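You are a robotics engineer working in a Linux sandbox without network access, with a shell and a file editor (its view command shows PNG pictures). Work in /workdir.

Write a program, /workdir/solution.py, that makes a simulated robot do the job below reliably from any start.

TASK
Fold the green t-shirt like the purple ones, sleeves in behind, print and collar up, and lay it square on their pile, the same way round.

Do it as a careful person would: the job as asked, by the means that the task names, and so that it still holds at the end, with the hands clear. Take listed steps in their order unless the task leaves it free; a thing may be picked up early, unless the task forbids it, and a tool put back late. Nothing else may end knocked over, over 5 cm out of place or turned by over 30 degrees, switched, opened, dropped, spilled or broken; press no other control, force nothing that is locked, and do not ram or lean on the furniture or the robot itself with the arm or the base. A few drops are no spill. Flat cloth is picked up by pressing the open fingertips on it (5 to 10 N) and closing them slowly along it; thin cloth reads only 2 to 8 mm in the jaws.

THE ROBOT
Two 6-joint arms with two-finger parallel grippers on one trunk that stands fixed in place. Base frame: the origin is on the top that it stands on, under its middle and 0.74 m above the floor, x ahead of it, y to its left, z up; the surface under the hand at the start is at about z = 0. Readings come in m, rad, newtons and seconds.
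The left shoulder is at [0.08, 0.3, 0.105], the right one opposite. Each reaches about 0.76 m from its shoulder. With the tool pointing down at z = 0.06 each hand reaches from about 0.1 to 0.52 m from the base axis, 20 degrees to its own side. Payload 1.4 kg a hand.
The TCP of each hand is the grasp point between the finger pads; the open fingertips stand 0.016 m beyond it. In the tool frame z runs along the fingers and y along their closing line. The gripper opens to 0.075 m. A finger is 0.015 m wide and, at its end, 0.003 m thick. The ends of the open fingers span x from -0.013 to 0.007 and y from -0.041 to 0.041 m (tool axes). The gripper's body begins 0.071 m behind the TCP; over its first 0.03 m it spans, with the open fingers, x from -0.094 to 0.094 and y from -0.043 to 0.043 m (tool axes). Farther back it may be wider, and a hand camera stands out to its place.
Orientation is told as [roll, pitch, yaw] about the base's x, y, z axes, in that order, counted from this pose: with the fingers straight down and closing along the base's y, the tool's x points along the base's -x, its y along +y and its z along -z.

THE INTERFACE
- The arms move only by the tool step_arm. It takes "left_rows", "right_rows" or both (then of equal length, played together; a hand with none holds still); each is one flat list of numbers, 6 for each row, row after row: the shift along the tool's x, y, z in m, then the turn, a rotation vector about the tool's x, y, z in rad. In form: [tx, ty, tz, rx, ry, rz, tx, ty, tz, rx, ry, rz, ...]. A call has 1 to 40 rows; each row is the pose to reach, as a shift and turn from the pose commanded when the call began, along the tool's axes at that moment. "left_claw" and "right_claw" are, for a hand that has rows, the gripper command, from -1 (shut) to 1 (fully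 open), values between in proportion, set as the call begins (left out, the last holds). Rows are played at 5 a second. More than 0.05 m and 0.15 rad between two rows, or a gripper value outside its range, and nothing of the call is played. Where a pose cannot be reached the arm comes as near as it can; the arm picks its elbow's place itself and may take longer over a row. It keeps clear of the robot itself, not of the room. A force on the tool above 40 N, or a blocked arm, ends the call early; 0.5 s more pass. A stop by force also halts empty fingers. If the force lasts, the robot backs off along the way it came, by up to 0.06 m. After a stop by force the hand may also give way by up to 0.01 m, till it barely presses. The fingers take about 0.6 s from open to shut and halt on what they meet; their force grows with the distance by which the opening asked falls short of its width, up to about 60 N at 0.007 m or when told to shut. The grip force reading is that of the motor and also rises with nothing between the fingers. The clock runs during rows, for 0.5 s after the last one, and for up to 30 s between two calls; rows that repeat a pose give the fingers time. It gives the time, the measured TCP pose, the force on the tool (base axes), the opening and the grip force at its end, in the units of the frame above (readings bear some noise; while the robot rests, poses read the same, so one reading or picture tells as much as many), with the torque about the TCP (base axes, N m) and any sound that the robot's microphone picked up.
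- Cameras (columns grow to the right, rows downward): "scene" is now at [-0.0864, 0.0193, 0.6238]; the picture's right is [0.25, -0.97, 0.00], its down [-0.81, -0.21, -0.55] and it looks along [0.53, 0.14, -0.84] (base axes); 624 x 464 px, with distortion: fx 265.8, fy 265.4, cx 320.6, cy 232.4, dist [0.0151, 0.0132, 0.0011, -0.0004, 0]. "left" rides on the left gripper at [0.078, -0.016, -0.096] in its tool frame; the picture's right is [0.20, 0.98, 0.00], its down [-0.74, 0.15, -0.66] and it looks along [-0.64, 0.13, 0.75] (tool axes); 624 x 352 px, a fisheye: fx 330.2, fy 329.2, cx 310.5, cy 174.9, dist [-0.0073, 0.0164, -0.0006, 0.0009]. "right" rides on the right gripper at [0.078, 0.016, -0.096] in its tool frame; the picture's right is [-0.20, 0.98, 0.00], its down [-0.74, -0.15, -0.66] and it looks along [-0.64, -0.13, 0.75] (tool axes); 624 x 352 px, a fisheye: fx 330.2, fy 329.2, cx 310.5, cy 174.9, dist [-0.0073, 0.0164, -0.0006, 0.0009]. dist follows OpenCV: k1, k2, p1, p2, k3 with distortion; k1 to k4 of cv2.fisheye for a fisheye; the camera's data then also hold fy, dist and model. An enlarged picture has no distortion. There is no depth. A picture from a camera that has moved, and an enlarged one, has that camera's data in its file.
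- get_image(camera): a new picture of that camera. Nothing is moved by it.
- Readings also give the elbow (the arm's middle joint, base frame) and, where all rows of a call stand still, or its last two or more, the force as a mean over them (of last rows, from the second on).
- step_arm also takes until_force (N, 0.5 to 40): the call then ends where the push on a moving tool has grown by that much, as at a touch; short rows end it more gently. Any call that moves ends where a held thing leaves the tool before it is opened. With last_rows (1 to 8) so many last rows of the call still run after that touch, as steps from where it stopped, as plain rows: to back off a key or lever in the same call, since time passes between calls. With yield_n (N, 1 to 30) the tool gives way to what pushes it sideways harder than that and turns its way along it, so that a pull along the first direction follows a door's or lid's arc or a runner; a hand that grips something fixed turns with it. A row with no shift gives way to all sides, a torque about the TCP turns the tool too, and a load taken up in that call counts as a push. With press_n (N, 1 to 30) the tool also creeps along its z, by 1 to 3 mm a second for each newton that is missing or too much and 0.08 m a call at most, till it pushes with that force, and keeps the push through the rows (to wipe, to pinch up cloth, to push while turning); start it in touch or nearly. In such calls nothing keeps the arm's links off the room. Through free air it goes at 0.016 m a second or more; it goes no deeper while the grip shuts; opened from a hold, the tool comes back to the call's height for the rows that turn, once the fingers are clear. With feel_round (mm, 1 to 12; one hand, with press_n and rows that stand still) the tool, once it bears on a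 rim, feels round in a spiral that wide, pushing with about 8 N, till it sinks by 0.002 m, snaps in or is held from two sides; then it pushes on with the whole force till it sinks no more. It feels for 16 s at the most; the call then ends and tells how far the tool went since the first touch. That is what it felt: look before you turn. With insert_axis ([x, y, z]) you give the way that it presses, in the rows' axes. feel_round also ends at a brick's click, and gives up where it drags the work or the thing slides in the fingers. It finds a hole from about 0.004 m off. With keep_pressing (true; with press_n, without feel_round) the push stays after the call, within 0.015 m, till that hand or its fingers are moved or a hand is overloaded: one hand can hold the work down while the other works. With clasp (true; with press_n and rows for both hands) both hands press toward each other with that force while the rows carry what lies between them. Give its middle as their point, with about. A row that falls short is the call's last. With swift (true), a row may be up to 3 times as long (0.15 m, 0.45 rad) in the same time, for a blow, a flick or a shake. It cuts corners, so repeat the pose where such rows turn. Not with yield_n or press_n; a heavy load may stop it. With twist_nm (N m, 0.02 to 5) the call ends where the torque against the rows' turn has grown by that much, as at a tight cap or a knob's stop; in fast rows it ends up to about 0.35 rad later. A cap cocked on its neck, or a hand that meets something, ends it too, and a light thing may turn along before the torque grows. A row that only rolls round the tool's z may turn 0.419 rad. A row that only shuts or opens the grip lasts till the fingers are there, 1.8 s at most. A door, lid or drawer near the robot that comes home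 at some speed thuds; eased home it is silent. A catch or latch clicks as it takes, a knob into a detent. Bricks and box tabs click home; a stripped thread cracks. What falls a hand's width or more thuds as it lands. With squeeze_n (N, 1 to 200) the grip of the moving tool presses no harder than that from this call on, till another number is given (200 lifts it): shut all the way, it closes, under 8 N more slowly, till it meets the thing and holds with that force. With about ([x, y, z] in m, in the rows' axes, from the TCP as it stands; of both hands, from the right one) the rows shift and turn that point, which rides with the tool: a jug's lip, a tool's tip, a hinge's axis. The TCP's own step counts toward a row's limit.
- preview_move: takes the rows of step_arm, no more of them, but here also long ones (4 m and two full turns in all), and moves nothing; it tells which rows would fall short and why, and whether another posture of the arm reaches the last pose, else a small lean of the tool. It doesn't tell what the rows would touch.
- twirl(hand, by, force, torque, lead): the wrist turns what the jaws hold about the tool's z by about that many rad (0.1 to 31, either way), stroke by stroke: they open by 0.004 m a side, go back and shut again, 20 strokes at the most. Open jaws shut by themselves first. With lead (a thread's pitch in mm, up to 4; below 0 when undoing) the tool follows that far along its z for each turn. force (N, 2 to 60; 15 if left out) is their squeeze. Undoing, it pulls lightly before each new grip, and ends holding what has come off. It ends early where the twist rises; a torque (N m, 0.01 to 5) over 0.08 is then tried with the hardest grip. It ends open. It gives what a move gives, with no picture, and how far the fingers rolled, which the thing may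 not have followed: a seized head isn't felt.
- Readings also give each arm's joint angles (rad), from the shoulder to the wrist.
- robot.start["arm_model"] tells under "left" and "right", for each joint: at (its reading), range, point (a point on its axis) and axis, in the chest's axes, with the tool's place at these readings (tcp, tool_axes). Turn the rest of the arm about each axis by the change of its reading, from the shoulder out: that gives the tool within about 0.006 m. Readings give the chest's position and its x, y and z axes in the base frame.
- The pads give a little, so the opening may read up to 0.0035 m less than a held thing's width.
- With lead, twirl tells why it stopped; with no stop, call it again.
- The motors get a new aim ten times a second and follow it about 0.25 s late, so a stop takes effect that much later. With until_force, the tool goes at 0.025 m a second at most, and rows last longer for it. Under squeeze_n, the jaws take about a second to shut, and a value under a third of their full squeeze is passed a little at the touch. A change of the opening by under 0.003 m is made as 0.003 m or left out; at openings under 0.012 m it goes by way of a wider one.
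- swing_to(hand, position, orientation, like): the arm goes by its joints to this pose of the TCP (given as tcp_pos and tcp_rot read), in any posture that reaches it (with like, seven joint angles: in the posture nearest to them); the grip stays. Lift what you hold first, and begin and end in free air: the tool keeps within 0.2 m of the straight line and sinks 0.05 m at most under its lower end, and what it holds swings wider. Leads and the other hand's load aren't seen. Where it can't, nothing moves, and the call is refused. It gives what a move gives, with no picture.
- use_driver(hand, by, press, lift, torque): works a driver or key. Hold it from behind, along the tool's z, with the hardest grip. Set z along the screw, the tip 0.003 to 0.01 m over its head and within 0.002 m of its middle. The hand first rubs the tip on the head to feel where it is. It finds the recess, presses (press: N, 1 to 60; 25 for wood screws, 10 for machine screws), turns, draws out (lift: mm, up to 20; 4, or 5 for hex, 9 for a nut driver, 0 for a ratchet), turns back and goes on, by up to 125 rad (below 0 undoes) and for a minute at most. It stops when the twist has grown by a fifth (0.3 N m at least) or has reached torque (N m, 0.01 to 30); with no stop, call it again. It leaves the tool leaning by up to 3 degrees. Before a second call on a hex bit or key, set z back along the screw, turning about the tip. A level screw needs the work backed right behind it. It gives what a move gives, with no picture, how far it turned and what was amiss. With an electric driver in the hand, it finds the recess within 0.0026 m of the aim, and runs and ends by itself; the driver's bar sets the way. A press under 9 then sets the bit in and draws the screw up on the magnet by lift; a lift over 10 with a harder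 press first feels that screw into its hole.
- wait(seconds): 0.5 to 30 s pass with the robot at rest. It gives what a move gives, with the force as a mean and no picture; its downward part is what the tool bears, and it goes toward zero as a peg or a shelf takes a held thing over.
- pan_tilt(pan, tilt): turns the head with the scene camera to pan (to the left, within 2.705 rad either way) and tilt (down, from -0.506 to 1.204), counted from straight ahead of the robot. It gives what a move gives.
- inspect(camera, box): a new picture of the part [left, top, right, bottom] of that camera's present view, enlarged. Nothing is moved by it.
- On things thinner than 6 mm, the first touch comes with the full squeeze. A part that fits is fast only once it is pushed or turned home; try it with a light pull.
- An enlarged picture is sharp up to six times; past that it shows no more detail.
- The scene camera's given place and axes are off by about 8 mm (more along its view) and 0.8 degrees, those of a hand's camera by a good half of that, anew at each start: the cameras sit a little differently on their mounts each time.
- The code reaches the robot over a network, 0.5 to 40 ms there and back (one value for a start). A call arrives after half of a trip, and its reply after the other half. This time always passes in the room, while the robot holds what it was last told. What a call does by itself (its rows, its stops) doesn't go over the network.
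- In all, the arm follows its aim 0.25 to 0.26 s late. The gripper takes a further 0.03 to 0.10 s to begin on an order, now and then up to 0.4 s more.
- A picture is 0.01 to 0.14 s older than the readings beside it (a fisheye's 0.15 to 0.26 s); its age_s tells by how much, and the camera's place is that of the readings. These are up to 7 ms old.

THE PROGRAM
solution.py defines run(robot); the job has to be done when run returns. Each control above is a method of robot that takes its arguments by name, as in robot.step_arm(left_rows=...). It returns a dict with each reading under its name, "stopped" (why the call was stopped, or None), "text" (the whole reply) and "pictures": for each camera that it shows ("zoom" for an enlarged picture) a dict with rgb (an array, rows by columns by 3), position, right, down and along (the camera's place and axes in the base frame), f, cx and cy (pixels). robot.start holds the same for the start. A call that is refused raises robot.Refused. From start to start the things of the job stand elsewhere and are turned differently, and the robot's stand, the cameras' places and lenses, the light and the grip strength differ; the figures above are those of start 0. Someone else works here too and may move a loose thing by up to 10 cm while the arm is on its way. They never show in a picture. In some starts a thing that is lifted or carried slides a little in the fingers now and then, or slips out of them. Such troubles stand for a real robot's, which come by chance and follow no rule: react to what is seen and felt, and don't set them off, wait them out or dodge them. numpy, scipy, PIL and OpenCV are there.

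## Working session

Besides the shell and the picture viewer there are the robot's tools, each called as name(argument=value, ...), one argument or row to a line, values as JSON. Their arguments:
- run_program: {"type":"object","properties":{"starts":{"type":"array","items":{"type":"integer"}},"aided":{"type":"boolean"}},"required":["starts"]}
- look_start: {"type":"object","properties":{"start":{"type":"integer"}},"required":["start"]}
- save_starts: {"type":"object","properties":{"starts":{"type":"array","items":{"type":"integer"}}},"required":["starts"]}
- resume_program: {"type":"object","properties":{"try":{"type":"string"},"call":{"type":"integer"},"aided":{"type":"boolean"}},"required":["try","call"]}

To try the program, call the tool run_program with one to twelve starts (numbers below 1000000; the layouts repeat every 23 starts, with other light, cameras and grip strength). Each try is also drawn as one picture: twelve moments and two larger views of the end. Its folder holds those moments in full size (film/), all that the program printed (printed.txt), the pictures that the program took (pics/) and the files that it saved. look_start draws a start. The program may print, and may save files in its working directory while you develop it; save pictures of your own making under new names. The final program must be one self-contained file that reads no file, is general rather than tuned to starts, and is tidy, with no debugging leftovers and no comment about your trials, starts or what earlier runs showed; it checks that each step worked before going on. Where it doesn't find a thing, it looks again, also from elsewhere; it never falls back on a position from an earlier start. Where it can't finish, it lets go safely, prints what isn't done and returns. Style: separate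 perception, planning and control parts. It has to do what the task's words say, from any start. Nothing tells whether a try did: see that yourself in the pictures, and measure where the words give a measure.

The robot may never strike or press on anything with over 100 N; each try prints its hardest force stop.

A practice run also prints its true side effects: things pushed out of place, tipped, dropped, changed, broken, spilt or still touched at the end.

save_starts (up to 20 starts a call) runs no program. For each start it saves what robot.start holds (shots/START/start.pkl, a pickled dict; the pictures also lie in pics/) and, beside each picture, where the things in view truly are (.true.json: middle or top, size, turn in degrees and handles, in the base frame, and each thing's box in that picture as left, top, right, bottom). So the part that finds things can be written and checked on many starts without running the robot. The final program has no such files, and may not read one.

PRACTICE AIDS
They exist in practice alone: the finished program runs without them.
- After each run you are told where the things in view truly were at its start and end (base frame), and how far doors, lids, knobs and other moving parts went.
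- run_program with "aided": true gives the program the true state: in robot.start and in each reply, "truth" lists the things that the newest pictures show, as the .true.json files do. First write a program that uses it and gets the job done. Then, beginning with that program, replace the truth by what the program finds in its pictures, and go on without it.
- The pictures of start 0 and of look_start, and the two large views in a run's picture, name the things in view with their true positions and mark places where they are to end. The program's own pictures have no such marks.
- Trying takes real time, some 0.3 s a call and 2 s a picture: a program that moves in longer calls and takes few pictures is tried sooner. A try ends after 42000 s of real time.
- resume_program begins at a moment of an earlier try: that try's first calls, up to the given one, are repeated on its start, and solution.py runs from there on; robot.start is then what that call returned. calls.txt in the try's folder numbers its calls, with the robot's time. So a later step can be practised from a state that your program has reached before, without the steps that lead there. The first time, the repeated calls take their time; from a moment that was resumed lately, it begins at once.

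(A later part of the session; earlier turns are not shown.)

```bash
cd /workdir/dev; cat src/3_planning.py
```

```text
# ---------------------------------------------------------------------------------------------------- planning

PARK = {"left": pose([0.30, 0.50, 0.16], 0.7, 0.25, 0.7), "right": pose([0.33, -0.38, 0.12], -0.25, 0.2, -0.25)}
HAND = np.array([(x, sign * y, z) for x, y, z in ((0.094, 0.03, -0.09), (0, 0.043, -0.071), (-0.094, 0.043, -0.071))
                 for sign in (1, -1)]) - TIP  # the corners of the hand's body, from the fingertips


def viewpoints(shirt, side):
    """Poses of very different turns from which a hand's camera sees the flat shirt's edge."""
    sign = SIGN[side]
    return [pose(shirt.at(u, sign * v, z), shirt.yaw + sign * rad(yaw), tilt, shirt.yaw + sign * rad(toward))
            for u, v, z, yaw, tilt, toward in ((0.13, 0.3, 0.16, -45, 0.1, -45), (0.11, -0.02, 0.1, 10, 0.0, 0),
                                               (0.13, 0.08, 0.08, -90, 0.15, -60), (0.21, 0.15, 0.2, -90, 0.3, 90),
                                               (0.39, 0.07, 0.08, -150, 0.3, -30), (0.31, 0.2, 0.24, -90, 0.5, 0))]


class Grasp:
    """A pinch at a corner: the inner finger presses on the cloth, and the outer one sweeps the edge up against it.

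    find(view, near) gives the corner's place; the inner finger stands inset from that, and the outer one a span
    farther toward the azimuth out.
    """

    def __init__(self, find, corner, inset, out, span, thickness):
        self.find, self.corner, self.inset = find, corner, inset
        self.out, self.span, self.thickness = out, span, thickness
        self.direction, self.turn = unit(out), np.zeros(3)

    def at(self, height=0.0):
        """The hand's pose with its lowest fingertip at a height."""
        p = np.r_[self.corner + self.inset + self.direction * self.span / 2, self.turn]
        return shifted(p, (height + tip_drop(tool_axes(p), self.span)) * UP)

    def miss(self, point):
        """How far a point is off the grasp; across the closing line that matters less."""
        return np.linalg.norm(Frame(self.at(), azimuth(self.direction)).local(point) * [1.0, 0.45])


def hand_clearance(p, pile):
    points = p[:3] + HAND @ tool_axes(p).T
    over_pile = np.all(np.abs(pile.local(points)) < pile.size / 2 + 0.022, axis=1)
    return (points[:, 2] - np.where(over_pile, PILE_TOP + CLOTH, 0.0)).min()


def orient(arm, grasp, near_yaw, near_tilt, pile, least_tilt=-0.64):
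    """Give a grasp the turn of the hand, nearest to a wished one, with which the arm gets there with room to spare."""
    chain, outward = arm.chain, unit(arm.chain.bearing(grasp.corner))
    square = near_yaw + wrap(2 * (grasp.out + RIGHT_ANGLE - near_yaw)) / 2
    options = product(np.arange(-4, 5) * 0.13, np.arange(least_tilt, 0.85, 0.08), (0.018, 0.008, 0.0))
    for skew, tilt, room in sorted(options, key=lambda o: 2 * abs(o[0]) + abs(o[1] - near_tilt) - 5 * math.sqrt(o[2])):
        yaw, grasp.direction = square + skew, unit(grasp.out + skew)
        outer_finger_lower = rot(0.06 * np.cross(UP, grasp.direction))
        grasp.turn = to_pose(grasp.corner, outer_finger_lower @ tool_axes(pose(grasp.corner, yaw, tilt, yaw)), yaw)[3:]
        if hand_clearance(grasp.at(), pile) < 0.008:
            continue
        q, _, turned = chain.nearest(shifted(grasp.at(), 0.008 * outward))
        if turned > 0.02 or q[2] < chain.LEAST_ELBOW + 0.1:
            continue
        way = [chain.nearest(shifted(grasp.at(h), -room * unit(0.0)), q)[0] for h in (0.07, 0.03, 0.0)]
        if arm.reaches([*np.linspace(arm.sent, way[0], 4)[1:-1], *way, arm.pushing(way[-1], 6)]):
            log("orient", arm.side, mm(grasp.at()[:3]), "yaw %.0f skew %.2f tilt %.2f" % (math.degrees(yaw), skew, tilt))  #D
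            return grasp
    raise Trouble(f"the {arm.side} hand doesn't reach the cloth")


def arch(start, end, height, soft=0.012):
    """Poses that carry an edge over a fold line and set it down straight."""
    t = np.linspace(0, math.pi, 2 * max(4, int(30 * np.linalg.norm((end - start)[:3]))) + 1)[1:]
    c, s = np.cos(t), np.abs(np.sin(t))
    pointed = (np.abs(c) ** 1.4 + s ** 1.4) ** (-1 / 1.4)
    over = np.outer((1 - pointed * c) / 2, (end - start)[:3] + soft * UP) + np.outer((height - soft / 2) * pointed * s, UP)
    points = np.vstack([start[:3] + over, np.linspace(end[:3] + soft * UP, end[:3], 4)])
    return list(np.c_[points, np.linspace(start[3:], end[3:], len(points) + 1)[1:]])


def turning(p, centre, to, angle):
    """Poses that turn a hand about an upright axis while that axis moves to another place."""
    n = max(1, math.ceil(abs(angle) / 0.11), math.ceil(np.linalg.norm(to - centre) / 0.01))
    path = []
    for t in np.arange(1, n + 1) / n:
        R = rot(angle * t * UP)
        path.append(np.r_[centre + (to - centre) * t + R @ (p[:3] - centre), p[3] + angle * t, R[:2, :2] @ p[4:]])
    return path


def mirrored(frame, half, u, z, twist, tilt, inward):
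    """Both hands across a frame, each the mirror image of the other: twisted and leaning toward the middle."""
    return {s: pose(frame.at(u, sign * half, z), frame.yaw - sign * twist, tilt, frame.yaw - sign * inward)
            for s, sign in SIGN.items()}


def pitched(frame, side, point, pitch, splay, twist=RIGHT_ANGLE):
    """A hand that closes along a frame's u, leans toward the other hand by splay and along u by pitch."""
    yaw = frame.yaw - SIGN[side] * twist
    return to_pose(point, rot(-pitch * frame.v) @ tool_axes(pose(point, yaw, splay, yaw)), yaw)


class Load:
    """The folded shirt as both hands hold it by its open end."""

    def __init__(self, right_chain, packet, u, v, half):
        self.right_chain, self.u, self.v, self.half = right_chain, u, v, half + V["taut"]
        self.length = packet.length / 2 - u
        self.slant = V["slant0"]  # how much more cloth hangs from the right hand, as a share of the hands' distance

    def hands(self, frame, u, z, left, right):
        """The hands' poses that hold it square across a frame, drawn back as far as the right arm's reach asks."""
        rise = np.clip((z - PILE_TOP - 0.02) / (self.length - 0.05), 0.0, 1.0)
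        stagger = self.slant * self.half * (rise * UP - math.sqrt(1 - rise ** 2) * frame.u)
        for reach in np.arange(u, u - 0.1, -0.003):
            p = pitched(frame, "right", frame.at(reach, self.v - self.half, z) + stagger, *right)
            if self.right_chain.nearest(p)[1] < 0.0015:
                point = frame.at(min(u, reach + 0.03), self.v + self.half, z) - stagger
                return {"left": pitched(frame, "left", point, *left), "right": p}
        raise NotDone("the right hand doesn't reach the pile")
```

```bash
cd /workdir/dev; cat src/4_control.py
```

```text
# ----------------------------------------------------------------------------------------------------- control

class Arm:
    """One arm's readings, and joint aims that allow for its soft and sticky joints."""
    PLAY = np.array([0.007, 0.02, 0.017, 0.019, 0.015, 0.013])  # the angles by which friction holds the joints back
    STIFFNESS = np.array([80.0, 80.0, 80.0, 10.0, 10.0, 10.0])

    def __init__(self, robot, side):
        self.robot, self.side = robot, side
        self.chain = Chain(robot.start["arm_model"][side], np.array(robot.start["chest position"]))
        self.read(robot.start)
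        self.sent = self.q

    def read(self, reply):
        self.q = np.array(reply[self.side + "_joint angles"])[self.chain.live]
        self.pos, self.R = self.chain.forward(self.q)[:2]
        self.pose = to_pose(self.pos, self.R, self.chain.rough_yaw(self.q))
        self.gap, self.force = reply[self.side + "_finger_gap"], reply[self.side + "_ft_force"]

    def rows(self, aims):
        p0, R0 = self.chain.tcp(self.sent)
        return [float(v) for p, R in map(self.chain.tcp, aims) for v in np.r_[R0.T @ (p - p0), rotvec(R0.T @ R)]]

    def reaches(self, aims):
        return "fall short" not in self.robot.preview_move(**{self.side + "_rows": self.rows(aims)})["text"]

    def joints(self, path):
        qs = [self.q]
        for goal in path:
            qs.append(self.chain.nearest(goal, qs[-1])[0])
        return qs[1:]

    def pushing(self, q, force):
        """The joint aim that makes the fingertips push down with a force from a posture."""
        give = self.chain.forward(q)[2] @ (-force * UP) / self.STIFFNESS
        return q + give + np.clip(3 * give, -self.PLAY, self.PLAY)

    def aims(self, wanted, push=0.0, hold=2):
        """Joint aims that lead the wanted angles by the joints' friction, and may end in a downward push."""
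        lead = np.clip(self.sent - self.q, -self.PLAY, self.PLAY)
        aims = []
        for before, q in zip([self.q] + wanted, wanted):
            lead = np.clip(lead + 5 * (q - before), -self.PLAY, self.PLAY)
            aims.append(q + lead)
        if push:
            aims += [self.pushing(wanted[-1], push)] * hold
        return [np.clip(q, self.chain.range[:, 0] + 0.025, self.chain.range[:, 1] - 0.025) for q in aims]

    def swing(self, goal):
        """Go to a pose by the joints; after that the commanded pose is known again."""
        q = self.chain.nearest(goal)[0]
        p, R = self.chain.tcp(q)
        like = np.zeros(7)
        like[self.chain.live] = q
        reply = self.robot.swing_to(hand=self.side, position=p.tolist(), like=like.tolist(),
                                    orientation=Rotation.from_matrix(R @ DOWN).as_euler("xyz").tolist())
        self.read(reply)
        self.sent = self.q if reply["stopped"] else q


class Rig:
    """Moves of one hand or of both in step."""
    ROW_TIME = 0.2
    WIDEST, EMPTY = 0.075, 0.0005  # openings
    TOUCH = 11.0  # the upward force beyond which a sinking hand has met the table

    def __init__(self, robot):
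        self.robot = robot
        self.arms = {s: Arm(robot, s) for s in SIDES}

    def play(self, aims, gap=None, **options):
        """Send joint aims as rows, split where a step would be too long."""
        rows = {s: [self.arms[s].sent] for s in aims}
        for goals in zip(*aims.values()):
            parts = 1
            for s, q in zip(aims, goals):
                (p0, R0), (p1, R1) = map(self.arms[s].chain.tcp, (rows[s][-1], q))
                parts = max(parts, np.linalg.norm(p1 - p0) / 0.047, np.linalg.norm(rotvec(R0.T @ R1)) / 0.14)
            for s, q in zip(aims, goals):
                rows[s] += list(np.linspace(rows[s][-1], q, math.ceil(parts) + 1)[1:])
        for first in range(1, max(map(len, rows.values())), 40):
            for s, qs in rows.items():
                options[s + "_rows"] = self.arms[s].rows(qs[first:first + 40])
                if gap is not None:
                    options[s + "_claw"] = 2 * min(gap / self.WIDEST, 1.0) - 1
            reply = self.robot.step_arm(**options)
            short = max(map(float, re.findall(r"short by ([0-9.]+) m", reply["text"])), default=0.0)
            failure = reply["stopped"] or (short > 0.006 and "a hand fell short of its place")
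            for s, arm in self.arms.items():
                arm.read(reply)
                if s in rows:
                    arm.sent = arm.q if failure else rows[s][first:first + 40][-1]
            played(self, reply, aims)  #D
            if failure:
                raise Trouble(failure)

    def follow(self, paths, **options):
        self.play({s: self.arms[s].aims(self.arms[s].joints(path)) for s, path in paths.items()}, **options)

    def move(self, *keys, speed=0.22, **options):
        """Straight lines through keys, each of which gives a pose for the same hands."""
        paths = {s: [self.arms[s].pose] for s in keys[0]}
        for key in keys:
            change = np.array([key[s] - path[-1] for s, path in paths.items()])
            n = max(1, np.linalg.norm(change[:, :3], axis=1).max() / (speed * self.ROW_TIME),
                    np.linalg.norm(change[:, 3:], axis=1).max() / 0.13)
            for s, path in paths.items():
                path += list(np.linspace(path[-1], key[s], math.ceil(n) + 1)[1:])
        self.follow({s: path[1:] for s, path in paths.items()}, **options)

    def rest(self, seconds=0.5):
        reply = self.robot.wait(seconds=seconds)
        for arm in self.arms.values():
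            arm.read(reply)

    def raised(self, sides, height):
        return {s: shifted(self.arms[s].pose, height * UP) for s in sides}

    def park(self, sides=SIDES):
        self.move({s: PARK[s] for s in sides})

    def approach(self, poses, gap):
        self.move(*({s: shifted(p, height * UP) for s, p in poses.items()} for height in (0.085, 0.045)),
                  gap=gap, squeeze_n=200)

    def land(self, poses, force):
        """Lower the hands by steps until they touch, then press."""
        sides = list(poses)
        for height, speed in ((0.022, 0.07), (0.008, 0.028), (-0.001, 0.025)):
            self.move({s: shifted(poses[s], height * UP) for s in sides}, speed=speed)
            sides = [s for s in sides if self.arms[s].force[2] < self.TOUCH]
            if not sides:
                break
        self.play({s: self.arms[s].aims([self.arms[s].q], force) for s in poses})

    def shut(self, grasps, force, stages):
        """Close the pressing fingers while the hands move so that the inner fingers stay where they stand."""
        begin = {s: self.arms[s].pos for s in grasps}
        for share in np.arange(1, stages + 1) / stages:
            aims = {}
            for s, g in grasps.items():
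                point = begin[s] - g.direction * (share * g.span / 2 + 0.004 * (stages - 1))
                aims[s] = self.arms[s].aims(self.arms[s].joints([np.r_[point, g.turn]]), force, 4)[1:]
            self.play(aims, gap=(1 - share) * g.span, squeeze_n=60)
        log("PINCH", where(), [self.arms[s].gap for s in grasps], "moved", [mm((begin[s] - self.arms[s].pos) @ g.direction) for s, g in grasps.items()])  #D
        self.check_held(grasps)

    def check_held(self, sides):
        if any(self.arms[s].gap < self.EMPTY for s in sides):
            raise Trouble("the fingers are empty")

    def release(self, sweeps):
        """Open the fingers and sweep them out of the cloth before they rise."""
        def swept(share, height):
            return {s: shifted(self.arms[s].pose, share * way + height * UP) for s, way in sweeps.items()}

        self.move(swept(0.4, 0.0), gap=0.026, squeeze_n=200)
        self.move(swept(0.7, 0.003), swept(1.0, 0.03), swept(1.0, 0.08), speed=0.12)

    def slide(self, poses, centre, to, angle):
        """Press the fingertips on the cloth, and turn and shift it on the table."""
        self.approach(poses, 0.02)
        self.land({s: shifted(p, 0.005 * UP) for s, p in poses.items()}, 3.0)
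        self.follow({s: turning(shifted(p, (self.arms[s].pos[2] - 0.006) * UP), centre, to, angle)
                     for s, p in poses.items()})
        self.move(self.raised(poses, 0.07), speed=0.12)

    def withdraw(self):
        """After a failure: set down what is held, let go, and take the hands out of the way."""
        def set_down():
            held = {s: np.r_[a.pos[:2], min(a.pos[2], PILE_TOP + 0.02), a.pose[3:]]
                    for s, a in self.arms.items() if a.gap < 0.012}
            if held:
                self.move(held, speed=0.1)

        def let_go():
            self.play({s: [a.sent] * 2 for s, a in self.arms.items()}, gap=0.035, squeeze_n=200)

        def rise():
            self.move({s: np.r_[a.pos[:2], max(a.pos[2], 0.13), a.pose[3:]] for s, a in self.arms.items()}, speed=0.12)

        for action in (set_down, let_go, rise, *(partial(self.arms[s].swing, PARK[s]) for s in SIDES[::-1])):
            with suppress(Trouble, self.robot.Refused):
                action()
```

```bash
cd /workdir/dev; cat src/5_job.py; cat var.py dbg.py f3.py f4.py build.sh
```

```text
# --------------------------------------------------------------------------------------------------------- job

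class Job:
    """The steps of the job. Each looks first, does what is still to do, and raises Trouble if that didn't work."""

    def __init__(self, robot):
        self.robot, self.rig = robot, Rig(robot)
        self.arms = self.rig.arms
        self.hands = {s: HandCamera(robot, arm) for s, arm in self.arms.items()}
        self.head = self.shirt = self.pile = None
        self.folded = []

    def steps(self):
        sides = SIDES[::-1]
        return [("find the shirts", self.survey),
                *((f"fold the {s} sleeve in", partial(self.fold_sleeve, s)) for s in sides),
                *((f"fold the {s} side in", partial(self.fold_side, s)) for s in sides),
                ("fold the shirt in half", self.fold_in_half),
                ("turn it like the pile", self.turn_round),
                ("lay it on the pile", self.lay_on_pile),
                ("square it on the pile", self.check_result)]

    def survey(self, attempt):
        """Find the shirts, and calibrate the cameras and the arms on the flat one."""
        for s, arm in self.arms.items():
            arm.swing(PARK[s])
        gauge, fingers = ShirtGauge(), {s: [] for s in SIDES}
        self.head = HeadCamera(self.robot, pan=(0.1, -0.35, 0.55, 0.1)[attempt])
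        self.head.learn(gauge, self.see_shirt())
        shirt = self.see_shirt()
        for gap in (0.02, 0.06):
            self.rig.play({s: [arm.sent] * 4 for s, arm in self.arms.items()}, gap=gap)
            for s, camera in self.hands.items():
                fingers[s].append(camera.picture())
        for s, camera in self.hands.items():
            pics = []
            for p in viewpoints(shirt, s):
                self.rig.move({s: p}, gap=Rig.WIDEST)
                self.rig.rest()
                pics.append(camera.picture())
            self.rig.park([s])
            camera.learn(gauge, shirt, fingers[s], pics)
        self.rig.rest()
        log("ERRS", {s: (self.arms[s].chain.error.round(5).tolist(), c.error.round(5).tolist()) for s, c in self.hands.items()})  #D
        self.see_shirt()
        if max(np.linalg.norm(self.shirt.at(u, 0) - shirt.at(u, 0)) for u in (0, SHIRT_LENGTH)) > 0.004:
            raise Trouble("the green shirt was moved while the hands looked at it")
        self.see_pile()

    def see_shirt(self):
        self.shirt, share = fit_shirt(self.green_outline(), self.folded)
        log("SHIRT", mm(self.shirt.o), "%.1f" % math.degrees(self.shirt.yaw), share)  #D
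        if share < 0.5:
            raise Trouble("the green shirt doesn't lie flat and in full view")
        return self.shirt

    def green_outline(self):
        view = self.head.view()
        return view.outline(view.masks["green"])

    def see_pile(self):
        self.pile = self.head.box("purple", 0.008, 0.03)

    def see_packet(self, base=0.0):
        return self.head.box("green", base + 0.004, base + 0.016)

    def see_strip(self):
        view = self.head.view(0.005)
        self.shirt = fit_strip(view.outline(view.masks["green"]), self.shirt)
        log("STRIP", where(), widths(self.shirt))  #D
        return view, self.shirt

    def pinch(self, grasps, force, stages=1, replan=None):
        """Pinch corners, guided by the hands' cameras."""
        landing = dict(grasps)
        seen = {s: g.corner for s, g in grasps.items()}  #D
        self.rig.approach({s: g.at() for s, g in grasps.items()}, max(g.span for g in grasps.values()))
        for tolerance in (0.005, 0.007, 0.012):
            self.rig.land({s: g.at() for s, g in landing.items()}, force)
            for s, g in landing.items():
                g.corner = g.find(self.hands[s].view(g.thickness), g.corner)
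                log("TIP", where(), s, mm((g.corner - seen[s])[:2]), mm(Frame(g.at(), azimuth(g.direction)).local(self.arms[s].pos)), "z", mm(self.arms[s].pos[2] - tip_drop(self.arms[s].R, self.arms[s].gap)))  #D
            landing = {s: g for s, g in landing.items() if g.miss(self.arms[s].pos) > tolerance}
            if not landing:
                return self.rig.shut(grasps, force, stages)
            self.rig.move({s: np.r_[self.arms[s].pos + (0.016 + 2 * g.thickness) * UP, g.turn] for s, g in landing.items()})
            if replan and any(g.miss(self.arms[s].pos) > 0.01 for s, g in landing.items()):
                replan()
        raise Trouble("the fingers don't get to the corner")

    def between_hands(self, frame):
        """The middle between the hands in a frame, and half their distance."""
        left, right = (self.arms[s].pos for s in SIDES)
        return *frame.local((left + right) / 2), np.linalg.norm(left - right) / 2

    def fold_sleeve(self, side, attempt):
        sign, arm, view = SIGN[side], self.arms[side], self.head.view()
        self.shirt = shirt = fit_shirt(view.outline(view.masks["green"]), self.folded)[0]
        log("SHIRT", mm(shirt.o), "%.1f" % math.degrees(shirt.yaw))  #D
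        find, bite = partial(TopView.tip, toward=shirt.yaw + sign * rad(104)), 0.026 + 0.006 * attempt
        grasp = Grasp(find, find(view, shirt.at(0.1, sign * 0.22), radius=0.12), 0.004 * shirt.u - sign * bite * shirt.v,
                      shirt.yaw + sign * RIGHT_ANGLE, 0.035 + 0.003 * attempt, 0.002)
        plan = partial(orient, arm, grasp, shirt.yaw, -0.1, self.pile)
        self.pinch({side: plan()}, 7.0, replan=plan)
        flap = SLEEVE_END - bite - FOLD_LINE - V["roll"]
        end = arm.pos - sign * 2 * flap * shirt.v - V["slant"] * shirt.u + (0.014 if self.folded else 0.008) * UP
        self.rig.follow({side: arch(arm.pose, pose(end, shirt.yaw), flap)})
        self.rig.release({side: -sign * 0.025 * shirt.v})
        self.rig.park([side])
        if Shape(self.green_outline(), shirt).side(0.12, sign) > FOLD_LINE + 0.04:
            raise Trouble("the sleeve still lies outside")
        self.folded.append(side)
        self.see_pile()

    def fold_side(self, side, attempt):
        sign, arm = SIGN[side], self.arms[side]
        view, strip = self.see_strip()
        find = partial(TopView.tip, toward=strip.yaw + sign * rad(70))
        tip = find(view, strip.at(SHIRT_LENGTH - 0.044, sign * 0.14), radius=0.1)
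        u, out = strip.local(tip) * [1, sign]
        log("HEM", side, mm([u, out]))  #D
        if out < FOLD_LINE + 0.014 or u > SHIRT_LENGTH - 0.009:
            return
        bite = 0.03 + 0.006 * attempt
        grasp = Grasp(find, tip, -0.002 * strip.u - sign * bite * strip.v, strip.yaw + sign * RIGHT_ANGLE,
                      0.036 + 0.003 * attempt, CLOTH)
        plan = partial(orient, arm, grasp, strip.yaw, 0.2, self.pile)
        self.pinch({side: plan()}, 7.0, replan=plan)
        flap, level = SHIRT_HALF - bite - FOLD_LINE, arm.pos[2]
        self.rig.move(*({side: pose(strip.at(SHIRT_LENGTH - back, sign * (FOLD_LINE + beyond), level + height),
                                    strip.yaw, 0.3, strip.yaw)}
                        for back, beyond, height in ((0.046, flap - 0.004, 0.03), (0.038, flap - V["hout"], 0.06), (0.032, 0.0, 0.056),
                                                     (0.028, -0.5 * flap, 0.035), (0.027, -flap - V["over"] + 0.006 * sign, V["hz"]))), speed=0.07)
        self.rig.release({side: -sign * 0.03 * strip.v})
        self.rig.park([side])
        if Shape(self.green_outline(), strip).side(SHIRT_LENGTH - 0.06, sign) > FOLD_LINE + 0.035:
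            raise Trouble("the hem's corner still lies outside")

    def fold_in_half(self, attempt):
        view, strip = self.see_strip()
        grasps, twist = {}, rad(145)
        if strip.end(0, 1) < SHIRT_LENGTH - 0.05:
            raise NotDone("the shirt no longer lies stretched out")
        self.rig.move(mirrored(strip, 0.13, 0.17, 0.1, rad(110), 0.5, rad(110)), speed=0.2)
        for s, sign in SIGN.items():
            out = strip.yaw + sign * (3 * RIGHT_ANGLE - twist)
            find = partial(TopView.tip, toward=out)
            grasp = Grasp(find, find(view, strip.at(0.01, sign * FOLD_LINE)), -(V["abite"] + 0.003 * attempt) * unit(out),
                          out, 0.046, 0.006)
            grasps[s] = orient(self.arms[s], grasp, strip.yaw - sign * twist, 0.56, self.pile, least_tilt=0.4)
        self.pinch(grasps, 6.0, stages=2)
        held, v, half = self.between_hands(strip)
        log("SPAN", mm([held, v, half]))  #D
        half, twist, high = half + V["ataut"], rad(35), V["az"]
        peel = ((0.04, 0.035, rad(135), 0.56, rad(140)), (0.075, 0.07, rad(100), 0.52, rad(125)),
                (0.13, high, rad(65), 0.45, rad(115)), (0.25, high, twist, 0.45, rad(95)))
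        self.rig.move(*(mirrored(strip.moved(0, v), half, *key) for key in peel), speed=0.12)
        self.rig.check_held(SIDES)
        green = strip.local(self.head.view().green)
        ends = sorted(green[np.abs(green[:, 1] - k) < 0.005, 0].max(initial=0) for k in np.linspace(-0.08, 0.08, 9))
        length = np.clip(ends[-3], SHIRT_LENGTH - 0.02, SHIRT_LENGTH + 0.02)
        hem, end = strip.moved(length, v / 2 + strip.middle(SHIRT_LENGTH - 0.04) - 0.004), -V["short"] - (held - 0.025) / 2
        log("ENDS", mm(ends))  #D
        lay = ((-0.13, high, twist, 0.45, 1.2), (end - 0.02, 0.07, twist, 0.5, 0.9),
               (end + V["past"], 0.045, twist, 0.5, 0.8), (end, 0.024, twist, 0.5, 0.8))
        self.rig.move(*(mirrored(hem, half, *key) for key in lay), speed=0.15)
        log("LAID", mm(self.between_hands(hem)))  #D
        self.rig.release({s: V["bsweep"] * unit(hem.yaw + sign * (RIGHT_ANGLE - twist)) for s, sign in SIGN.items()})
        self.rig.park()
        if self.see_packet().length > SHIRT_LENGTH / 2 + 0.05:
            raise NotDone("the collar didn't come to lie on the hem")

    def turn_round(self, attempt):
        place = np.array([0.33, min(0.0, self.pile.o[1] - 0.33), 0.0])
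        for _ in range(5):
            packet = self.see_packet()
            angle = wrap(-packet.yaw - RIGHT_ANGLE) + RIGHT_ANGLE
            if abs(angle) < rad(10) and np.linalg.norm(packet.o - place) < 0.04:
                return
            angle = angle / math.ceil(abs(angle) / rad(110)) * 1.02
            diagonal = wrap(4 * (packet.yaw + angle / 2 - rad(45))) / 4 + RIGHT_ANGLE - angle / 2
            self.rig.slide({s: pose(packet.o + sign * 0.1 * unit(diagonal), diagonal - RIGHT_ANGLE, -sign * 0.15, diagonal)
                            for s, sign in SIGN.items()}, packet.o, place, angle)
            self.rig.park()
        raise NotDone("the folded shirt doesn't follow the fingers")

    def lay_on_pile(self, attempt):
        self.see_pile()
        packet = self.see_packet()
        top_short = np.clip(packet.logo[0] - PRINT_TO_NECK + packet.length / 2 - 0.014, 0.0, 0.015)
        bite, pitch, view = V["tbite"] + top_short + 0.004 * attempt, V["dip"], self.head.view(0.006)
        for s in SIDES[::-1]:
            sign = SIGN[s]
            cloth = Shape(view.green, packet)
            side, hem = (cloth.side(u - packet.length / 2, sign) for u in (0.04, 0.006))
            v = min(side - 0.022, np.clip(hem - 0.02, 0.066, V["tv"]))
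            log("HEMV", s, mm(hem), mm(side))  #D
            find = partial(TopView.corner, yaw=packet.yaw, sign=sign, inward=side - v)
            corner = find(view, packet.at(-packet.length / 2, sign * v))
            grasp = Grasp(find, corner, bite * packet.u, packet.yaw + math.pi, bite + 0.012, 0.005)
            grasp.turn = pitched(packet, s, corner, pitch, 0.15)[3:]
            self.pinch({s: grasp}, 7.0, stages=3)
            if s == "right":
                self.rig.move({s: pitched(packet, s, self.arms[s].pos + 0.012 * UP, pitch, 0.6)})
        load = Load(self.arms["right"].chain, packet, *self.between_hands(packet))
        log("SPAN", mm(self.between_hands(packet)))  #D
        upright, leaning = ((pitch, 0.25), (pitch, 0.5)), ((0.6, 0.25), (0.6, 0.55))
        self.rig.move(load.hands(packet, load.u + 0.01, 0.06, *upright), speed=0.12)
        peek(self, "lifted"); [c.picture() for c in self.hands.values()]  #D
        green = packet.local(self.head.view().green)
        log("LIFTED", mm(np.percentile(green[:, 0], 0.3) + packet.length / 2))  #D
        if np.percentile(green[:, 0], 0.3) < 0.028 - packet.length / 2:
            self.rig.move(load.hands(packet, load.u - 0.01, 0.022, *upright), speed=0.1)
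            self.rig.release({s: -0.035 * packet.u for s in SIDES})
            raise Trouble("the hem stayed on the table")
        top = PILE_TOP + load.length + 0.04
        self.rig.move(load.hands(packet, load.u + 0.07, 0.15, *upright),
                      load.hands(packet, load.u + 0.17, top, *leaning), speed=0.15)
        self.rig.rest(1.0)
        peek(self, "hang")  #D
        self.rig.check_held(SIDES)
        log("SLANT", mm(self.head.slant(packet.moved(load.u + 0.185, 0), top)))  #D
        self.drape(load)

    def drape(self, load):
        """Set the hanging fold down at the pile's far edge, and draw the held end to the near edge."""
        low, twist = PILE_TOP + 0.022, rad(70)
        steep, sloping, flat = ((V["sp"], 0.3), (1.2, 0.85)), ((1.0, 0.2, twist), (1.1, 0.85)), ((0.5, 0.12, twist), (0.85, 0.85))
        for tries_left in (2, 1, 0):
            pile, high, far, near = self.pile, PILE_TOP + load.length, V["far"], V["near"] - load.length
            key = partial(load.hands, pile)
            midway = key((far + near) / 2, (high + low) / 2 + 0.02, *sloping)
            self.rig.move(key(0.02, high + 0.04, *steep), key(far, high + 0.025, *steep), speed=0.15)
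            self.rig.move(key(far, high - 0.025, *steep), speed=0.1)
            self.rig.move(midway, key(near + 0.008, low + 0.03, *flat), key(near, low, *flat), speed=0.12)
            self.rig.check_held(SIDES)
            stray = self.stray(load)
            if abs(stray) < V["mtol"] or not tries_left:
                break
            self.rig.move(midway, key(far - 0.02, high, *steep), speed=0.12)
            load.slant += np.clip(stray / (load.length - 0.05), -0.12, 0.12)
        left, right = (np.r_[self.arms[s].pos[:2], low] for s in SIDES)

        def swept(share, height):
            return {"left": pitched(pile, "left", left - 0.04 * share * pile.u + height * UP, 0.5 - 0.3 * share, 0.12, twist),
                    "right": pitched(pile, "right", right - share * (0.035 * pile.u + 0.02 * pile.v) + height * UP,
                                     0.85 - 0.3 * share, 0.85)}

        self.rig.move(swept(0.1, 0.0), gap=0.024, squeeze_n=200)
        self.rig.move(swept(1.0, 0.0), swept(1.2, 0.03), swept(1.0, 0.08), speed=0.12)
        self.rig.move({"right": pose([0.35, -0.05, 0.16], 1.0, 0.5, 0.7)})

    def stray(self, load):
        """How far the far half of the held shirt lies to the left on the pile."""
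        with suppress(Trouble):
            laid = Shape(self.head.footprint("green", PILE_TOP + 0.004, PILE_TOP + 0.02)[0], self.pile)
            log("DRAPED", "slant", mm(load.slant), "ends", mm([laid.end(v, 1) for v in (0.06, 0, -0.06)]), "mid", mm([laid.middle(u) for u in (0.02, 0.05, 0.08)]), "hands", mm(self.between_hands(self.pile)[1] - load.v))  #D
            return np.mean([laid.middle(u) for u in (0.04, 0.06, 0.08)])
        return 0.0

    def check_result(self, attempt):
        self.rig.move({"left": pose([0.22, 0.58, 0.18], 0.3, 0.25, 1.0), "right": PARK["right"]})
        packet = self.see_packet(PILE_TOP)
        overhead(self)  #D
        off = np.abs(self.pile.local(packet.corners()) - self.pile.local(self.pile.corners())).max()
        log("RESULT", mm(self.pile.local(packet.o)), "%.1f" % math.degrees(packet.yaw - self.pile.yaw), mm(packet.size), "off", mm(off), "out", mm(packet.sticks_out))  #D
        if off > 0.025 or np.abs(packet.size - self.pile.size).max() > 0.025 or packet.sticks_out > 0.015:
            raise NotDone(f"its corners lie up to {off * 100:.1f} cm off the pile's, "
                          f"and cloth sticks out by {packet.sticks_out * 100:.1f} cm")


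def perform(job, step, tries=4):
    """Do a step, again after trouble; gives None, or why it couldn't be done."""
    for attempt in range(tries):
        try:
            return step(attempt)
        except (Trouble, NotDone, job.robot.Refused) as failure:
            log("FAIL", attempt, repr(failure))  #D
            job.rig.withdraw()
            if isinstance(failure, NotDone) or attempt == tries - 1:
                return failure


def run(robot):
    job = Job(robot)
    steps = job.steps()
    for k, (_, step) in enumerate(steps):
        failure = perform(job, step)
        if failure:
            print(f"Not done: {'; '.join(name for name, _ in steps[k:])} ({failure}).")
            return
    print("The green shirt lies folded on the pile.")
V = dict(roll=0.011, slant=0.015, over=-0.012, hout=0.016, hz=0.009, abite=0.029, ataut=0.005, az=0.105, short=0.025, past=0.01, bsweep=0.025,
         tbite=0.044, tv=0.078, taut=0.003, far=0.105, near=0.11, peek="lifted hang", dip=0.12, slant0=0.08, sp=1.2, mtol=0.006)
def variant(k): return dict()

import sys, traceback
NECKS = [(0.088,0.047),(0.106,0.025),(0.093,-0.005),(0.077,0.047),(0.081,-0.033),(0.101,0.018),(0.084,0.036),(0.081,0.028),(0.092,0.043),(0.094,0.024),(0.144,-0.384),(0.102,-0.05),(0.087,-0.013),(0.084,0.043),(0.075,-0.033),(0.094,0.059),(0.094,0.014),(0.093,-0.028),(0.087,0.073),(0.088,-0.01),(0.088,0.063),(0.078,-0.027),(0.099,0.03)]
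TAG = [None]
def stack():
    f, out = sys._getframe(1), []
    while f: out.append(f.f_code.co_name); f = f.f_back
    return out[:out.index("perform")] if "perform" in out else out[:out.index("run")]
def where(): return TAG[0] or stack()[-1]
def looked(reply):
    T = reply.get("truth", []); t = [t for t in T if "green" in t["name"]]
    t = t[0] if t else dict(own_corners=[], neck=0, top_z=0, lies_open=0, centre=0)
    log("LOOK", "pile" if "see_pile" in stack() else where(), "own", mm(t["own_corners"]), "neck", t["neck"], "top", t["top_z"], "open", t["lies_open"], "centre", t["centre"], "size", t.get("size"),
        "purple", [(mm(t["centre"][:2]), t["yaw"] - 90) for t in T if "purple" in t["name"]])
def peek(job, tag):
    if tag in V.get("peek", ""): TAG[0] = tag; job.head.picture(); TAG[0] = None
def widths(S):
    try: return [(mm(S.side(u, 1)), mm(S.side(u, -1))) for u in np.arange(0.04, 0.48, 0.07)]
    except Trouble: return None
def played(rig, r, aims):
    extra = [l for l in r['text'].split('\n') if not (l.startswith(('left_', 'right_', 'chest', 'head', 'clock')) or 'joints allow' in l)]
    names = [n for n in stack() if n not in ("play", "played", "follow", "move")] or ["-"]
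    log(" ", names[-1], names[0], 't=%.1f' % r['clock'], r['stopped'] or '', *['| %s %s F %s gap %.4f' % (s[0], mm(rig.arms[s].pos), r[s + '_ft_force'], r[s + '_finger_gap']) for s in aims], *extra)
real_run = run
def run(robot):
    t = [t for t in robot.start.get("truth", []) if "green" in t["name"]]
    k = int(np.argmin([np.linalg.norm(np.array(t[0]["neck"][:2]) - x) for x in NECKS])) if t else None
    if k is not None: V.update(variant(k))
    log("V", k, V)
    try: real_run(robot)
    except Exception as e: log(traceback.format_exc()); print("ERR", repr(e)[:120])

def overhead(job):
    import pickle
    job.rig.move({"left": np.r_[job.pile.at(0, 0, 0.26), -RIGHT_ANGLE, 0.62, 0.7]}, gap=0.004); job.rig.rest()
    pic = job.hands["left"].picture(); r = job.robot.get_image(camera="left")
    pickle.dump(dict(pic=pic, pile=(job.pile.o, job.pile.yaw), truth=r.get("truth")), open("over.pkl", "wb"))
    job.rig.move({"left": pose([0.22, 0.58, 0.18], 0.3, 0.25, 1.0)})
def hem_first(self, side, attempt):
    sign, arm = SIGN[side], self.arms[side]
    view = self.head.view(); strip = self.shirt
    find = partial(TopView.tip, toward=strip.yaw + sign * rad(45))
    tip = find(view, strip.at(SHIRT_LENGTH - 0.02, sign * 0.16), radius=0.1)
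    bite = 0.026
    grasp = Grasp(find, tip, -0.012 * strip.u - sign * bite * strip.v, strip.yaw + sign * RIGHT_ANGLE, 0.036, CLOTH)
    plan = partial(orient, arm, grasp, strip.yaw, 0.2, self.pile)
    self.pinch({side: plan()}, 7.0, replan=plan)
    flap = SHIRT_HALF - bite - 0.004 - FOLD_LINE - 0.004
    end = strip.at(SHIRT_LENGTH - 0.016 - 0.02, sign * (FOLD_LINE + 0.008 - flap), arm.pos[2] + 0.004)
    self.rig.follow({side: arch(arm.pose, pose(end, strip.yaw - sign * 0.3, 0.3, strip.yaw), flap)})
    self.rig.release({side: -sign * 0.03 * strip.v})
    self.rig.park([side]); self.head.picture()
def steps(self):
    sides = SIDES[::-1]
    return [("", self.survey), *(("", partial(hem_first, self, s)) for s in sides), *(("", partial(self.fold_sleeve, s)) for s in sides), ("", self.last)]
def last(self, a): self.see_strip()
Job.last = last; Job.steps = steps
all_steps = Job.steps
def steps(self): return all_steps(self)[:5] + [("", self.last)]
def last(self, a): self.see_strip()
Job.last = last; Job.steps = steps
# build.sh [final]
cd /workdir/dev
if [ "$1" = final ]; then cat src/*.py | grep -v '  #D$' > ../solution.py; else cat src/*.py var.py dbg.py $1 > ../solution.py; fi
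python3 -m py_compile ../solution.py; wc -l ../solution.py
```

```bash
cd /workdir/dev; cat four.sh; cat tv.py; cat ed.py; ls ../runs | tail -45 | tr '\n' ' '; grep -h "^LOOK" ../runs/033_start28/log.txt | cut -c1-40
```

```text
# four.sh run cols : strip, turned, hang, placed
python3 tv.py $2 0.006 0.06,0.62,-0.15,0.18 0.64 $1:fold_in_half#0; cp ../pics/m.png /tmp/a.png
python3 zv.py $2 211 0.16 "$1:lay_on_pile#0@0.32,0,0" "$1:hang@0.42,0,0.15"; cp ../pics/m.png /tmp/b.png; python3 ov.py $2 $1 211; python3 -c "
import cv2,numpy as np
I=[cv2.imread(f) for f in('/tmp/a.png','/tmp/b.png','/workdir/pics/m.png')]
cv2.imwrite('/workdir/pics/m.png',np.vstack([cv2.resize(c,(I[0].shape[1],c.shape[0])) for c in I]))"
"""top views: tv.py cols z x0,x1,y0,y1 scale run/starts:tag,tag (last picture with that LOOK tag; tag#n for the nth)"""
import sys,glob,os
from per0 import *
cols=int(sys.argv[1]); z=float(sys.argv[2]); x0,x1,y0,y1=map(float,sys.argv[3].split(',')); res=0.001/float(sys.argv[4]); ims=[]
for a in sys.argv[5:]:
    run,_,sel=a.partition(':'); r,_,sts=run.partition('/')
    ds=sorted(glob.glob('/workdir/runs/%s_*'%r),key=lambda d:(len(d),d))
    if sts: ds=[x for s in sts.split(',') for x in ds if x.split('start')[-1]==s]
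    for d in ds:
        fs=sorted(glob.glob(d+'/pics/*zoom.png')); tags=[l[5:].split(' own')[0].strip() for l in open(d+'/log.txt') if l.startswith('LOOK')]
        for x in sel.split(','):
            x,_,n=x.partition('#'); m=[f for f,t in zip(fs,tags) if t==x]
            try: f=m[int(n or -1)]
            except IndexError: continue
            im=top(load(f),z,x1,x0,y1,y0,res)[...,::-1].copy()
            im=np.clip(im+1.0*(im.astype(float)-cv2.GaussianBlur(im,(0,0),5)),0,255).astype(np.uint8)
            for gx in np.arange(-1,1,0.1):
                for gy in np.arange(-1,1,0.1): cv2.circle(im,(int((y1-gy)/res),int((x1-gx)/res)),1,(255,255,255),-1)
            t=d.split('start')[-1]+' '+x
            cv2.putText(im,t,(4,14),0,0.45,(0,0,0),3); cv2.putText(im,t,(4,14),0,0.45,(0,255,255),1); ims.append(im)
while len(ims)%cols: ims.append(np.zeros_like(ims[0]))
cv2.imwrite('/workdir/pics/m.png',np.vstack([np.hstack(ims[i:i+cols]) for i in range(0,len(ims),cols)]))
def sub(f,a,b):
    s=open(f).read(); assert s.count(a)==1,(f,a,s.count(a)); open(f,'w').write(s.replace(a,b))
def cut(f,a,b,new):
    s=open(f).read(); i=s.index(a); j=s.index(b,i) if b else len(s); open(f,'w').write(s[:i]+new+s[j:])
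G,P,L,C,J=['/workdir/dev/src/'+n+'.py' for n in ('1_geometry','2_perception','3_planning','4_control','5_job')]
027_start28 027_start31 027_start32 027_start35 028_start27 029_start27 030_start28 030_start31 030_start32 030_start35 031_start28 032_start27 032_start31 032_start32 032_start35 032_start37 032_start41 033_start28 033_start32 033_start35 034_start28 034_start32 034_start35 034_start42 035_start32 035_start35 036_start27 036_start28 036_start32 036_start41 036_start42 036_start43 037_start27 038_start28 038_start32 038_start41 038_start44 038_start45 038_start46 039_start28 039_start32 039_start44 039_start45 039_start47 039_start48 LOOK survey own [[585, 199, 2], [584, -1
LOOK survey own [[585, 199, 2], [584, -1
LOOK survey own [[585, 199, 2], [584, -1
LOOK survey own [[585, 199, 2], [584, -1
LOOK pile own [[585, 199, 2], [584, -166
LOOK hem_first own [[585, 199, 2], [584,
LOOK hem_first own [[590, 191, 2], [542,
LOOK hem_first own [[590, 191, 2], [542,
LOOK hem_first own [[562, 56, 16], [543,
LOOK fold_sleeve own [[562, 56, 16], [54
LOOK fold_sleeve own [[562, 59, 17], [53
LOOK pile own [[562, 59, 17], [533, -2, 
LOOK fold_sleeve own [[562, 59, 17], [53
LOOK fold_sleeve own [[544, 25, 15], [53
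LOOK pile own [[544, 25, 15], [533, -2, 
LOOK last own [[544, 25, 15], [533, -2, 
```

```bash
cd /workdir/dev; bash four.sh 039 6
```

```text
(no output)
```

View /workdir/pics/m.png

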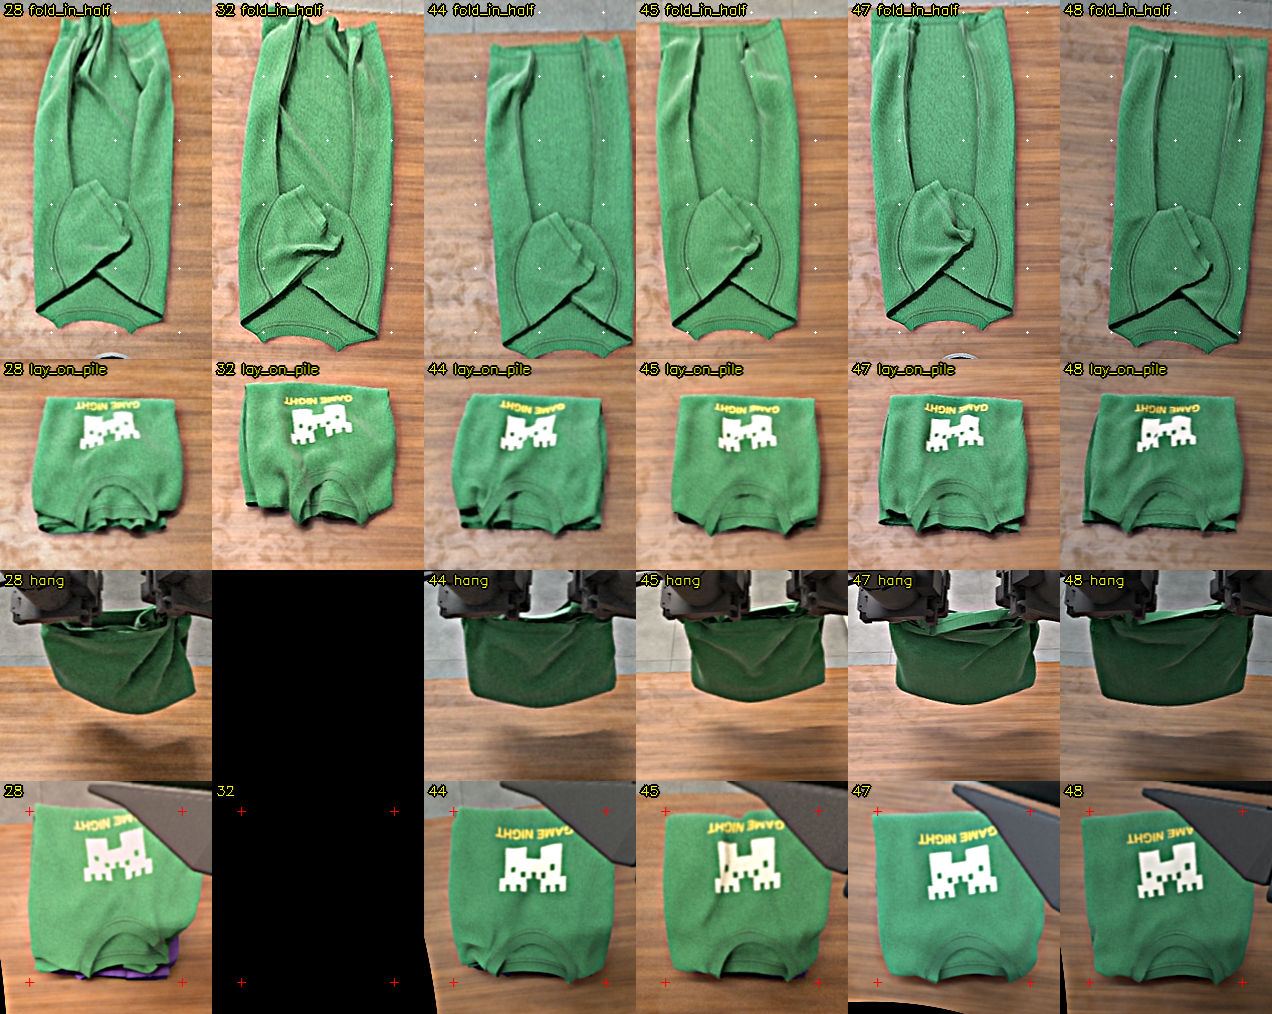

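```bash
cd /workdir/dev; python3 tv.py 4 0.006 0.04,0.62,-0.30,0.33 0.5 "033:hem_first#1,hem_first#3,fold_sleeve#1,last"; grep -h "^STRIP\|^SHIRT" ../runs/033_*/log.txt
```

```text
SHIRT [113, 22, 0] -0.7 1.0
SHIRT [118, 22, 0] -0.6 1.0
SHIRT [118, 22, 0] -0.6 1.0
SHIRT [129, 25, 0] -2.1
SHIRT [127, 14, 0] -2.8
STRIP last [(109, 107), (105, 105), (101, 102), (103, 100), (100, 98), (102, 100), (97, 80)]
SHIRT [92, 27, 0] -2.4 1.0
SHIRT [82, 25, 0] -2.4 1.0
SHIRT [82, 25, 0] -2.4 1.0
SHIRT [102, 27, 0] -3.1
SHIRT [104, 21, 0] -5.2
STRIP last [(114, 113), (113, 113), (109, 111), (111, 109), (116, 107), (118, 103), (109, 92)]
SHIRT [92, 0, 0] 1.6 1.0
SHIRT [92, -2, 0] 1.7 1.0
SHIRT [92, -2, 0] 1.7 1.0
SHIRT [102, -2, 0] 1.5
SHIRT [105, -14, 0] 3.1
STRIP last [(108, 107), (107, 108), (106, 106), (105, 104), (106, 104), (106, 107), (101, 101)]
```

View /workdir/pics/m.png

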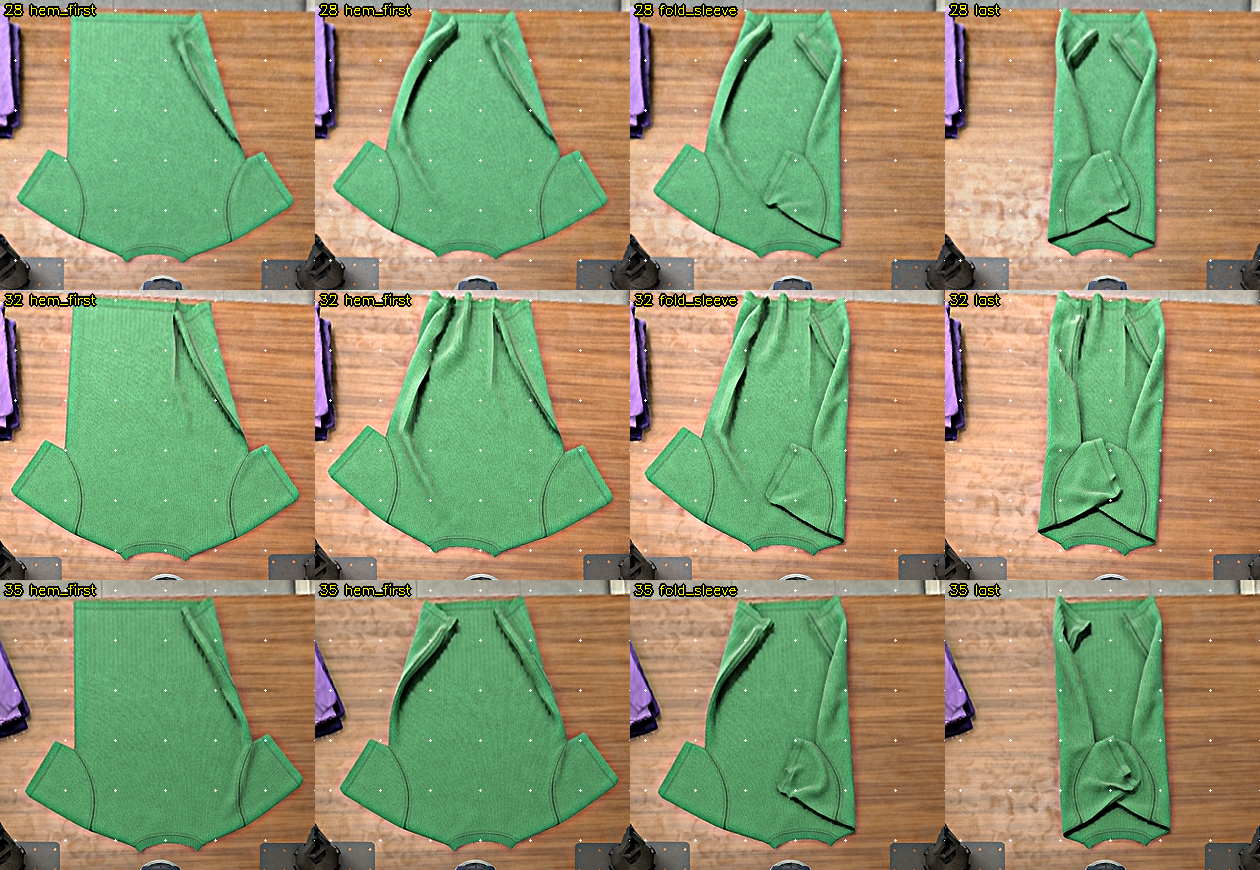

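```bash
cd /workdir/dev; python3 tv.py 5 0.006 0.04,0.62,-0.2,0.30 0.52 "039/28,32,45:fold_sleeve#1,fold_sleeve#3,fold_side#1,fold_in_half#0" ; python3 tv.py 4 0.006 0.04,0.62,-0.2,0.30 0.6 "039/28,32,48:fold_sleeve#1,fold_sleeve#3,fold_side#1,fold_in_half#0"
```

```text
(no output)
```

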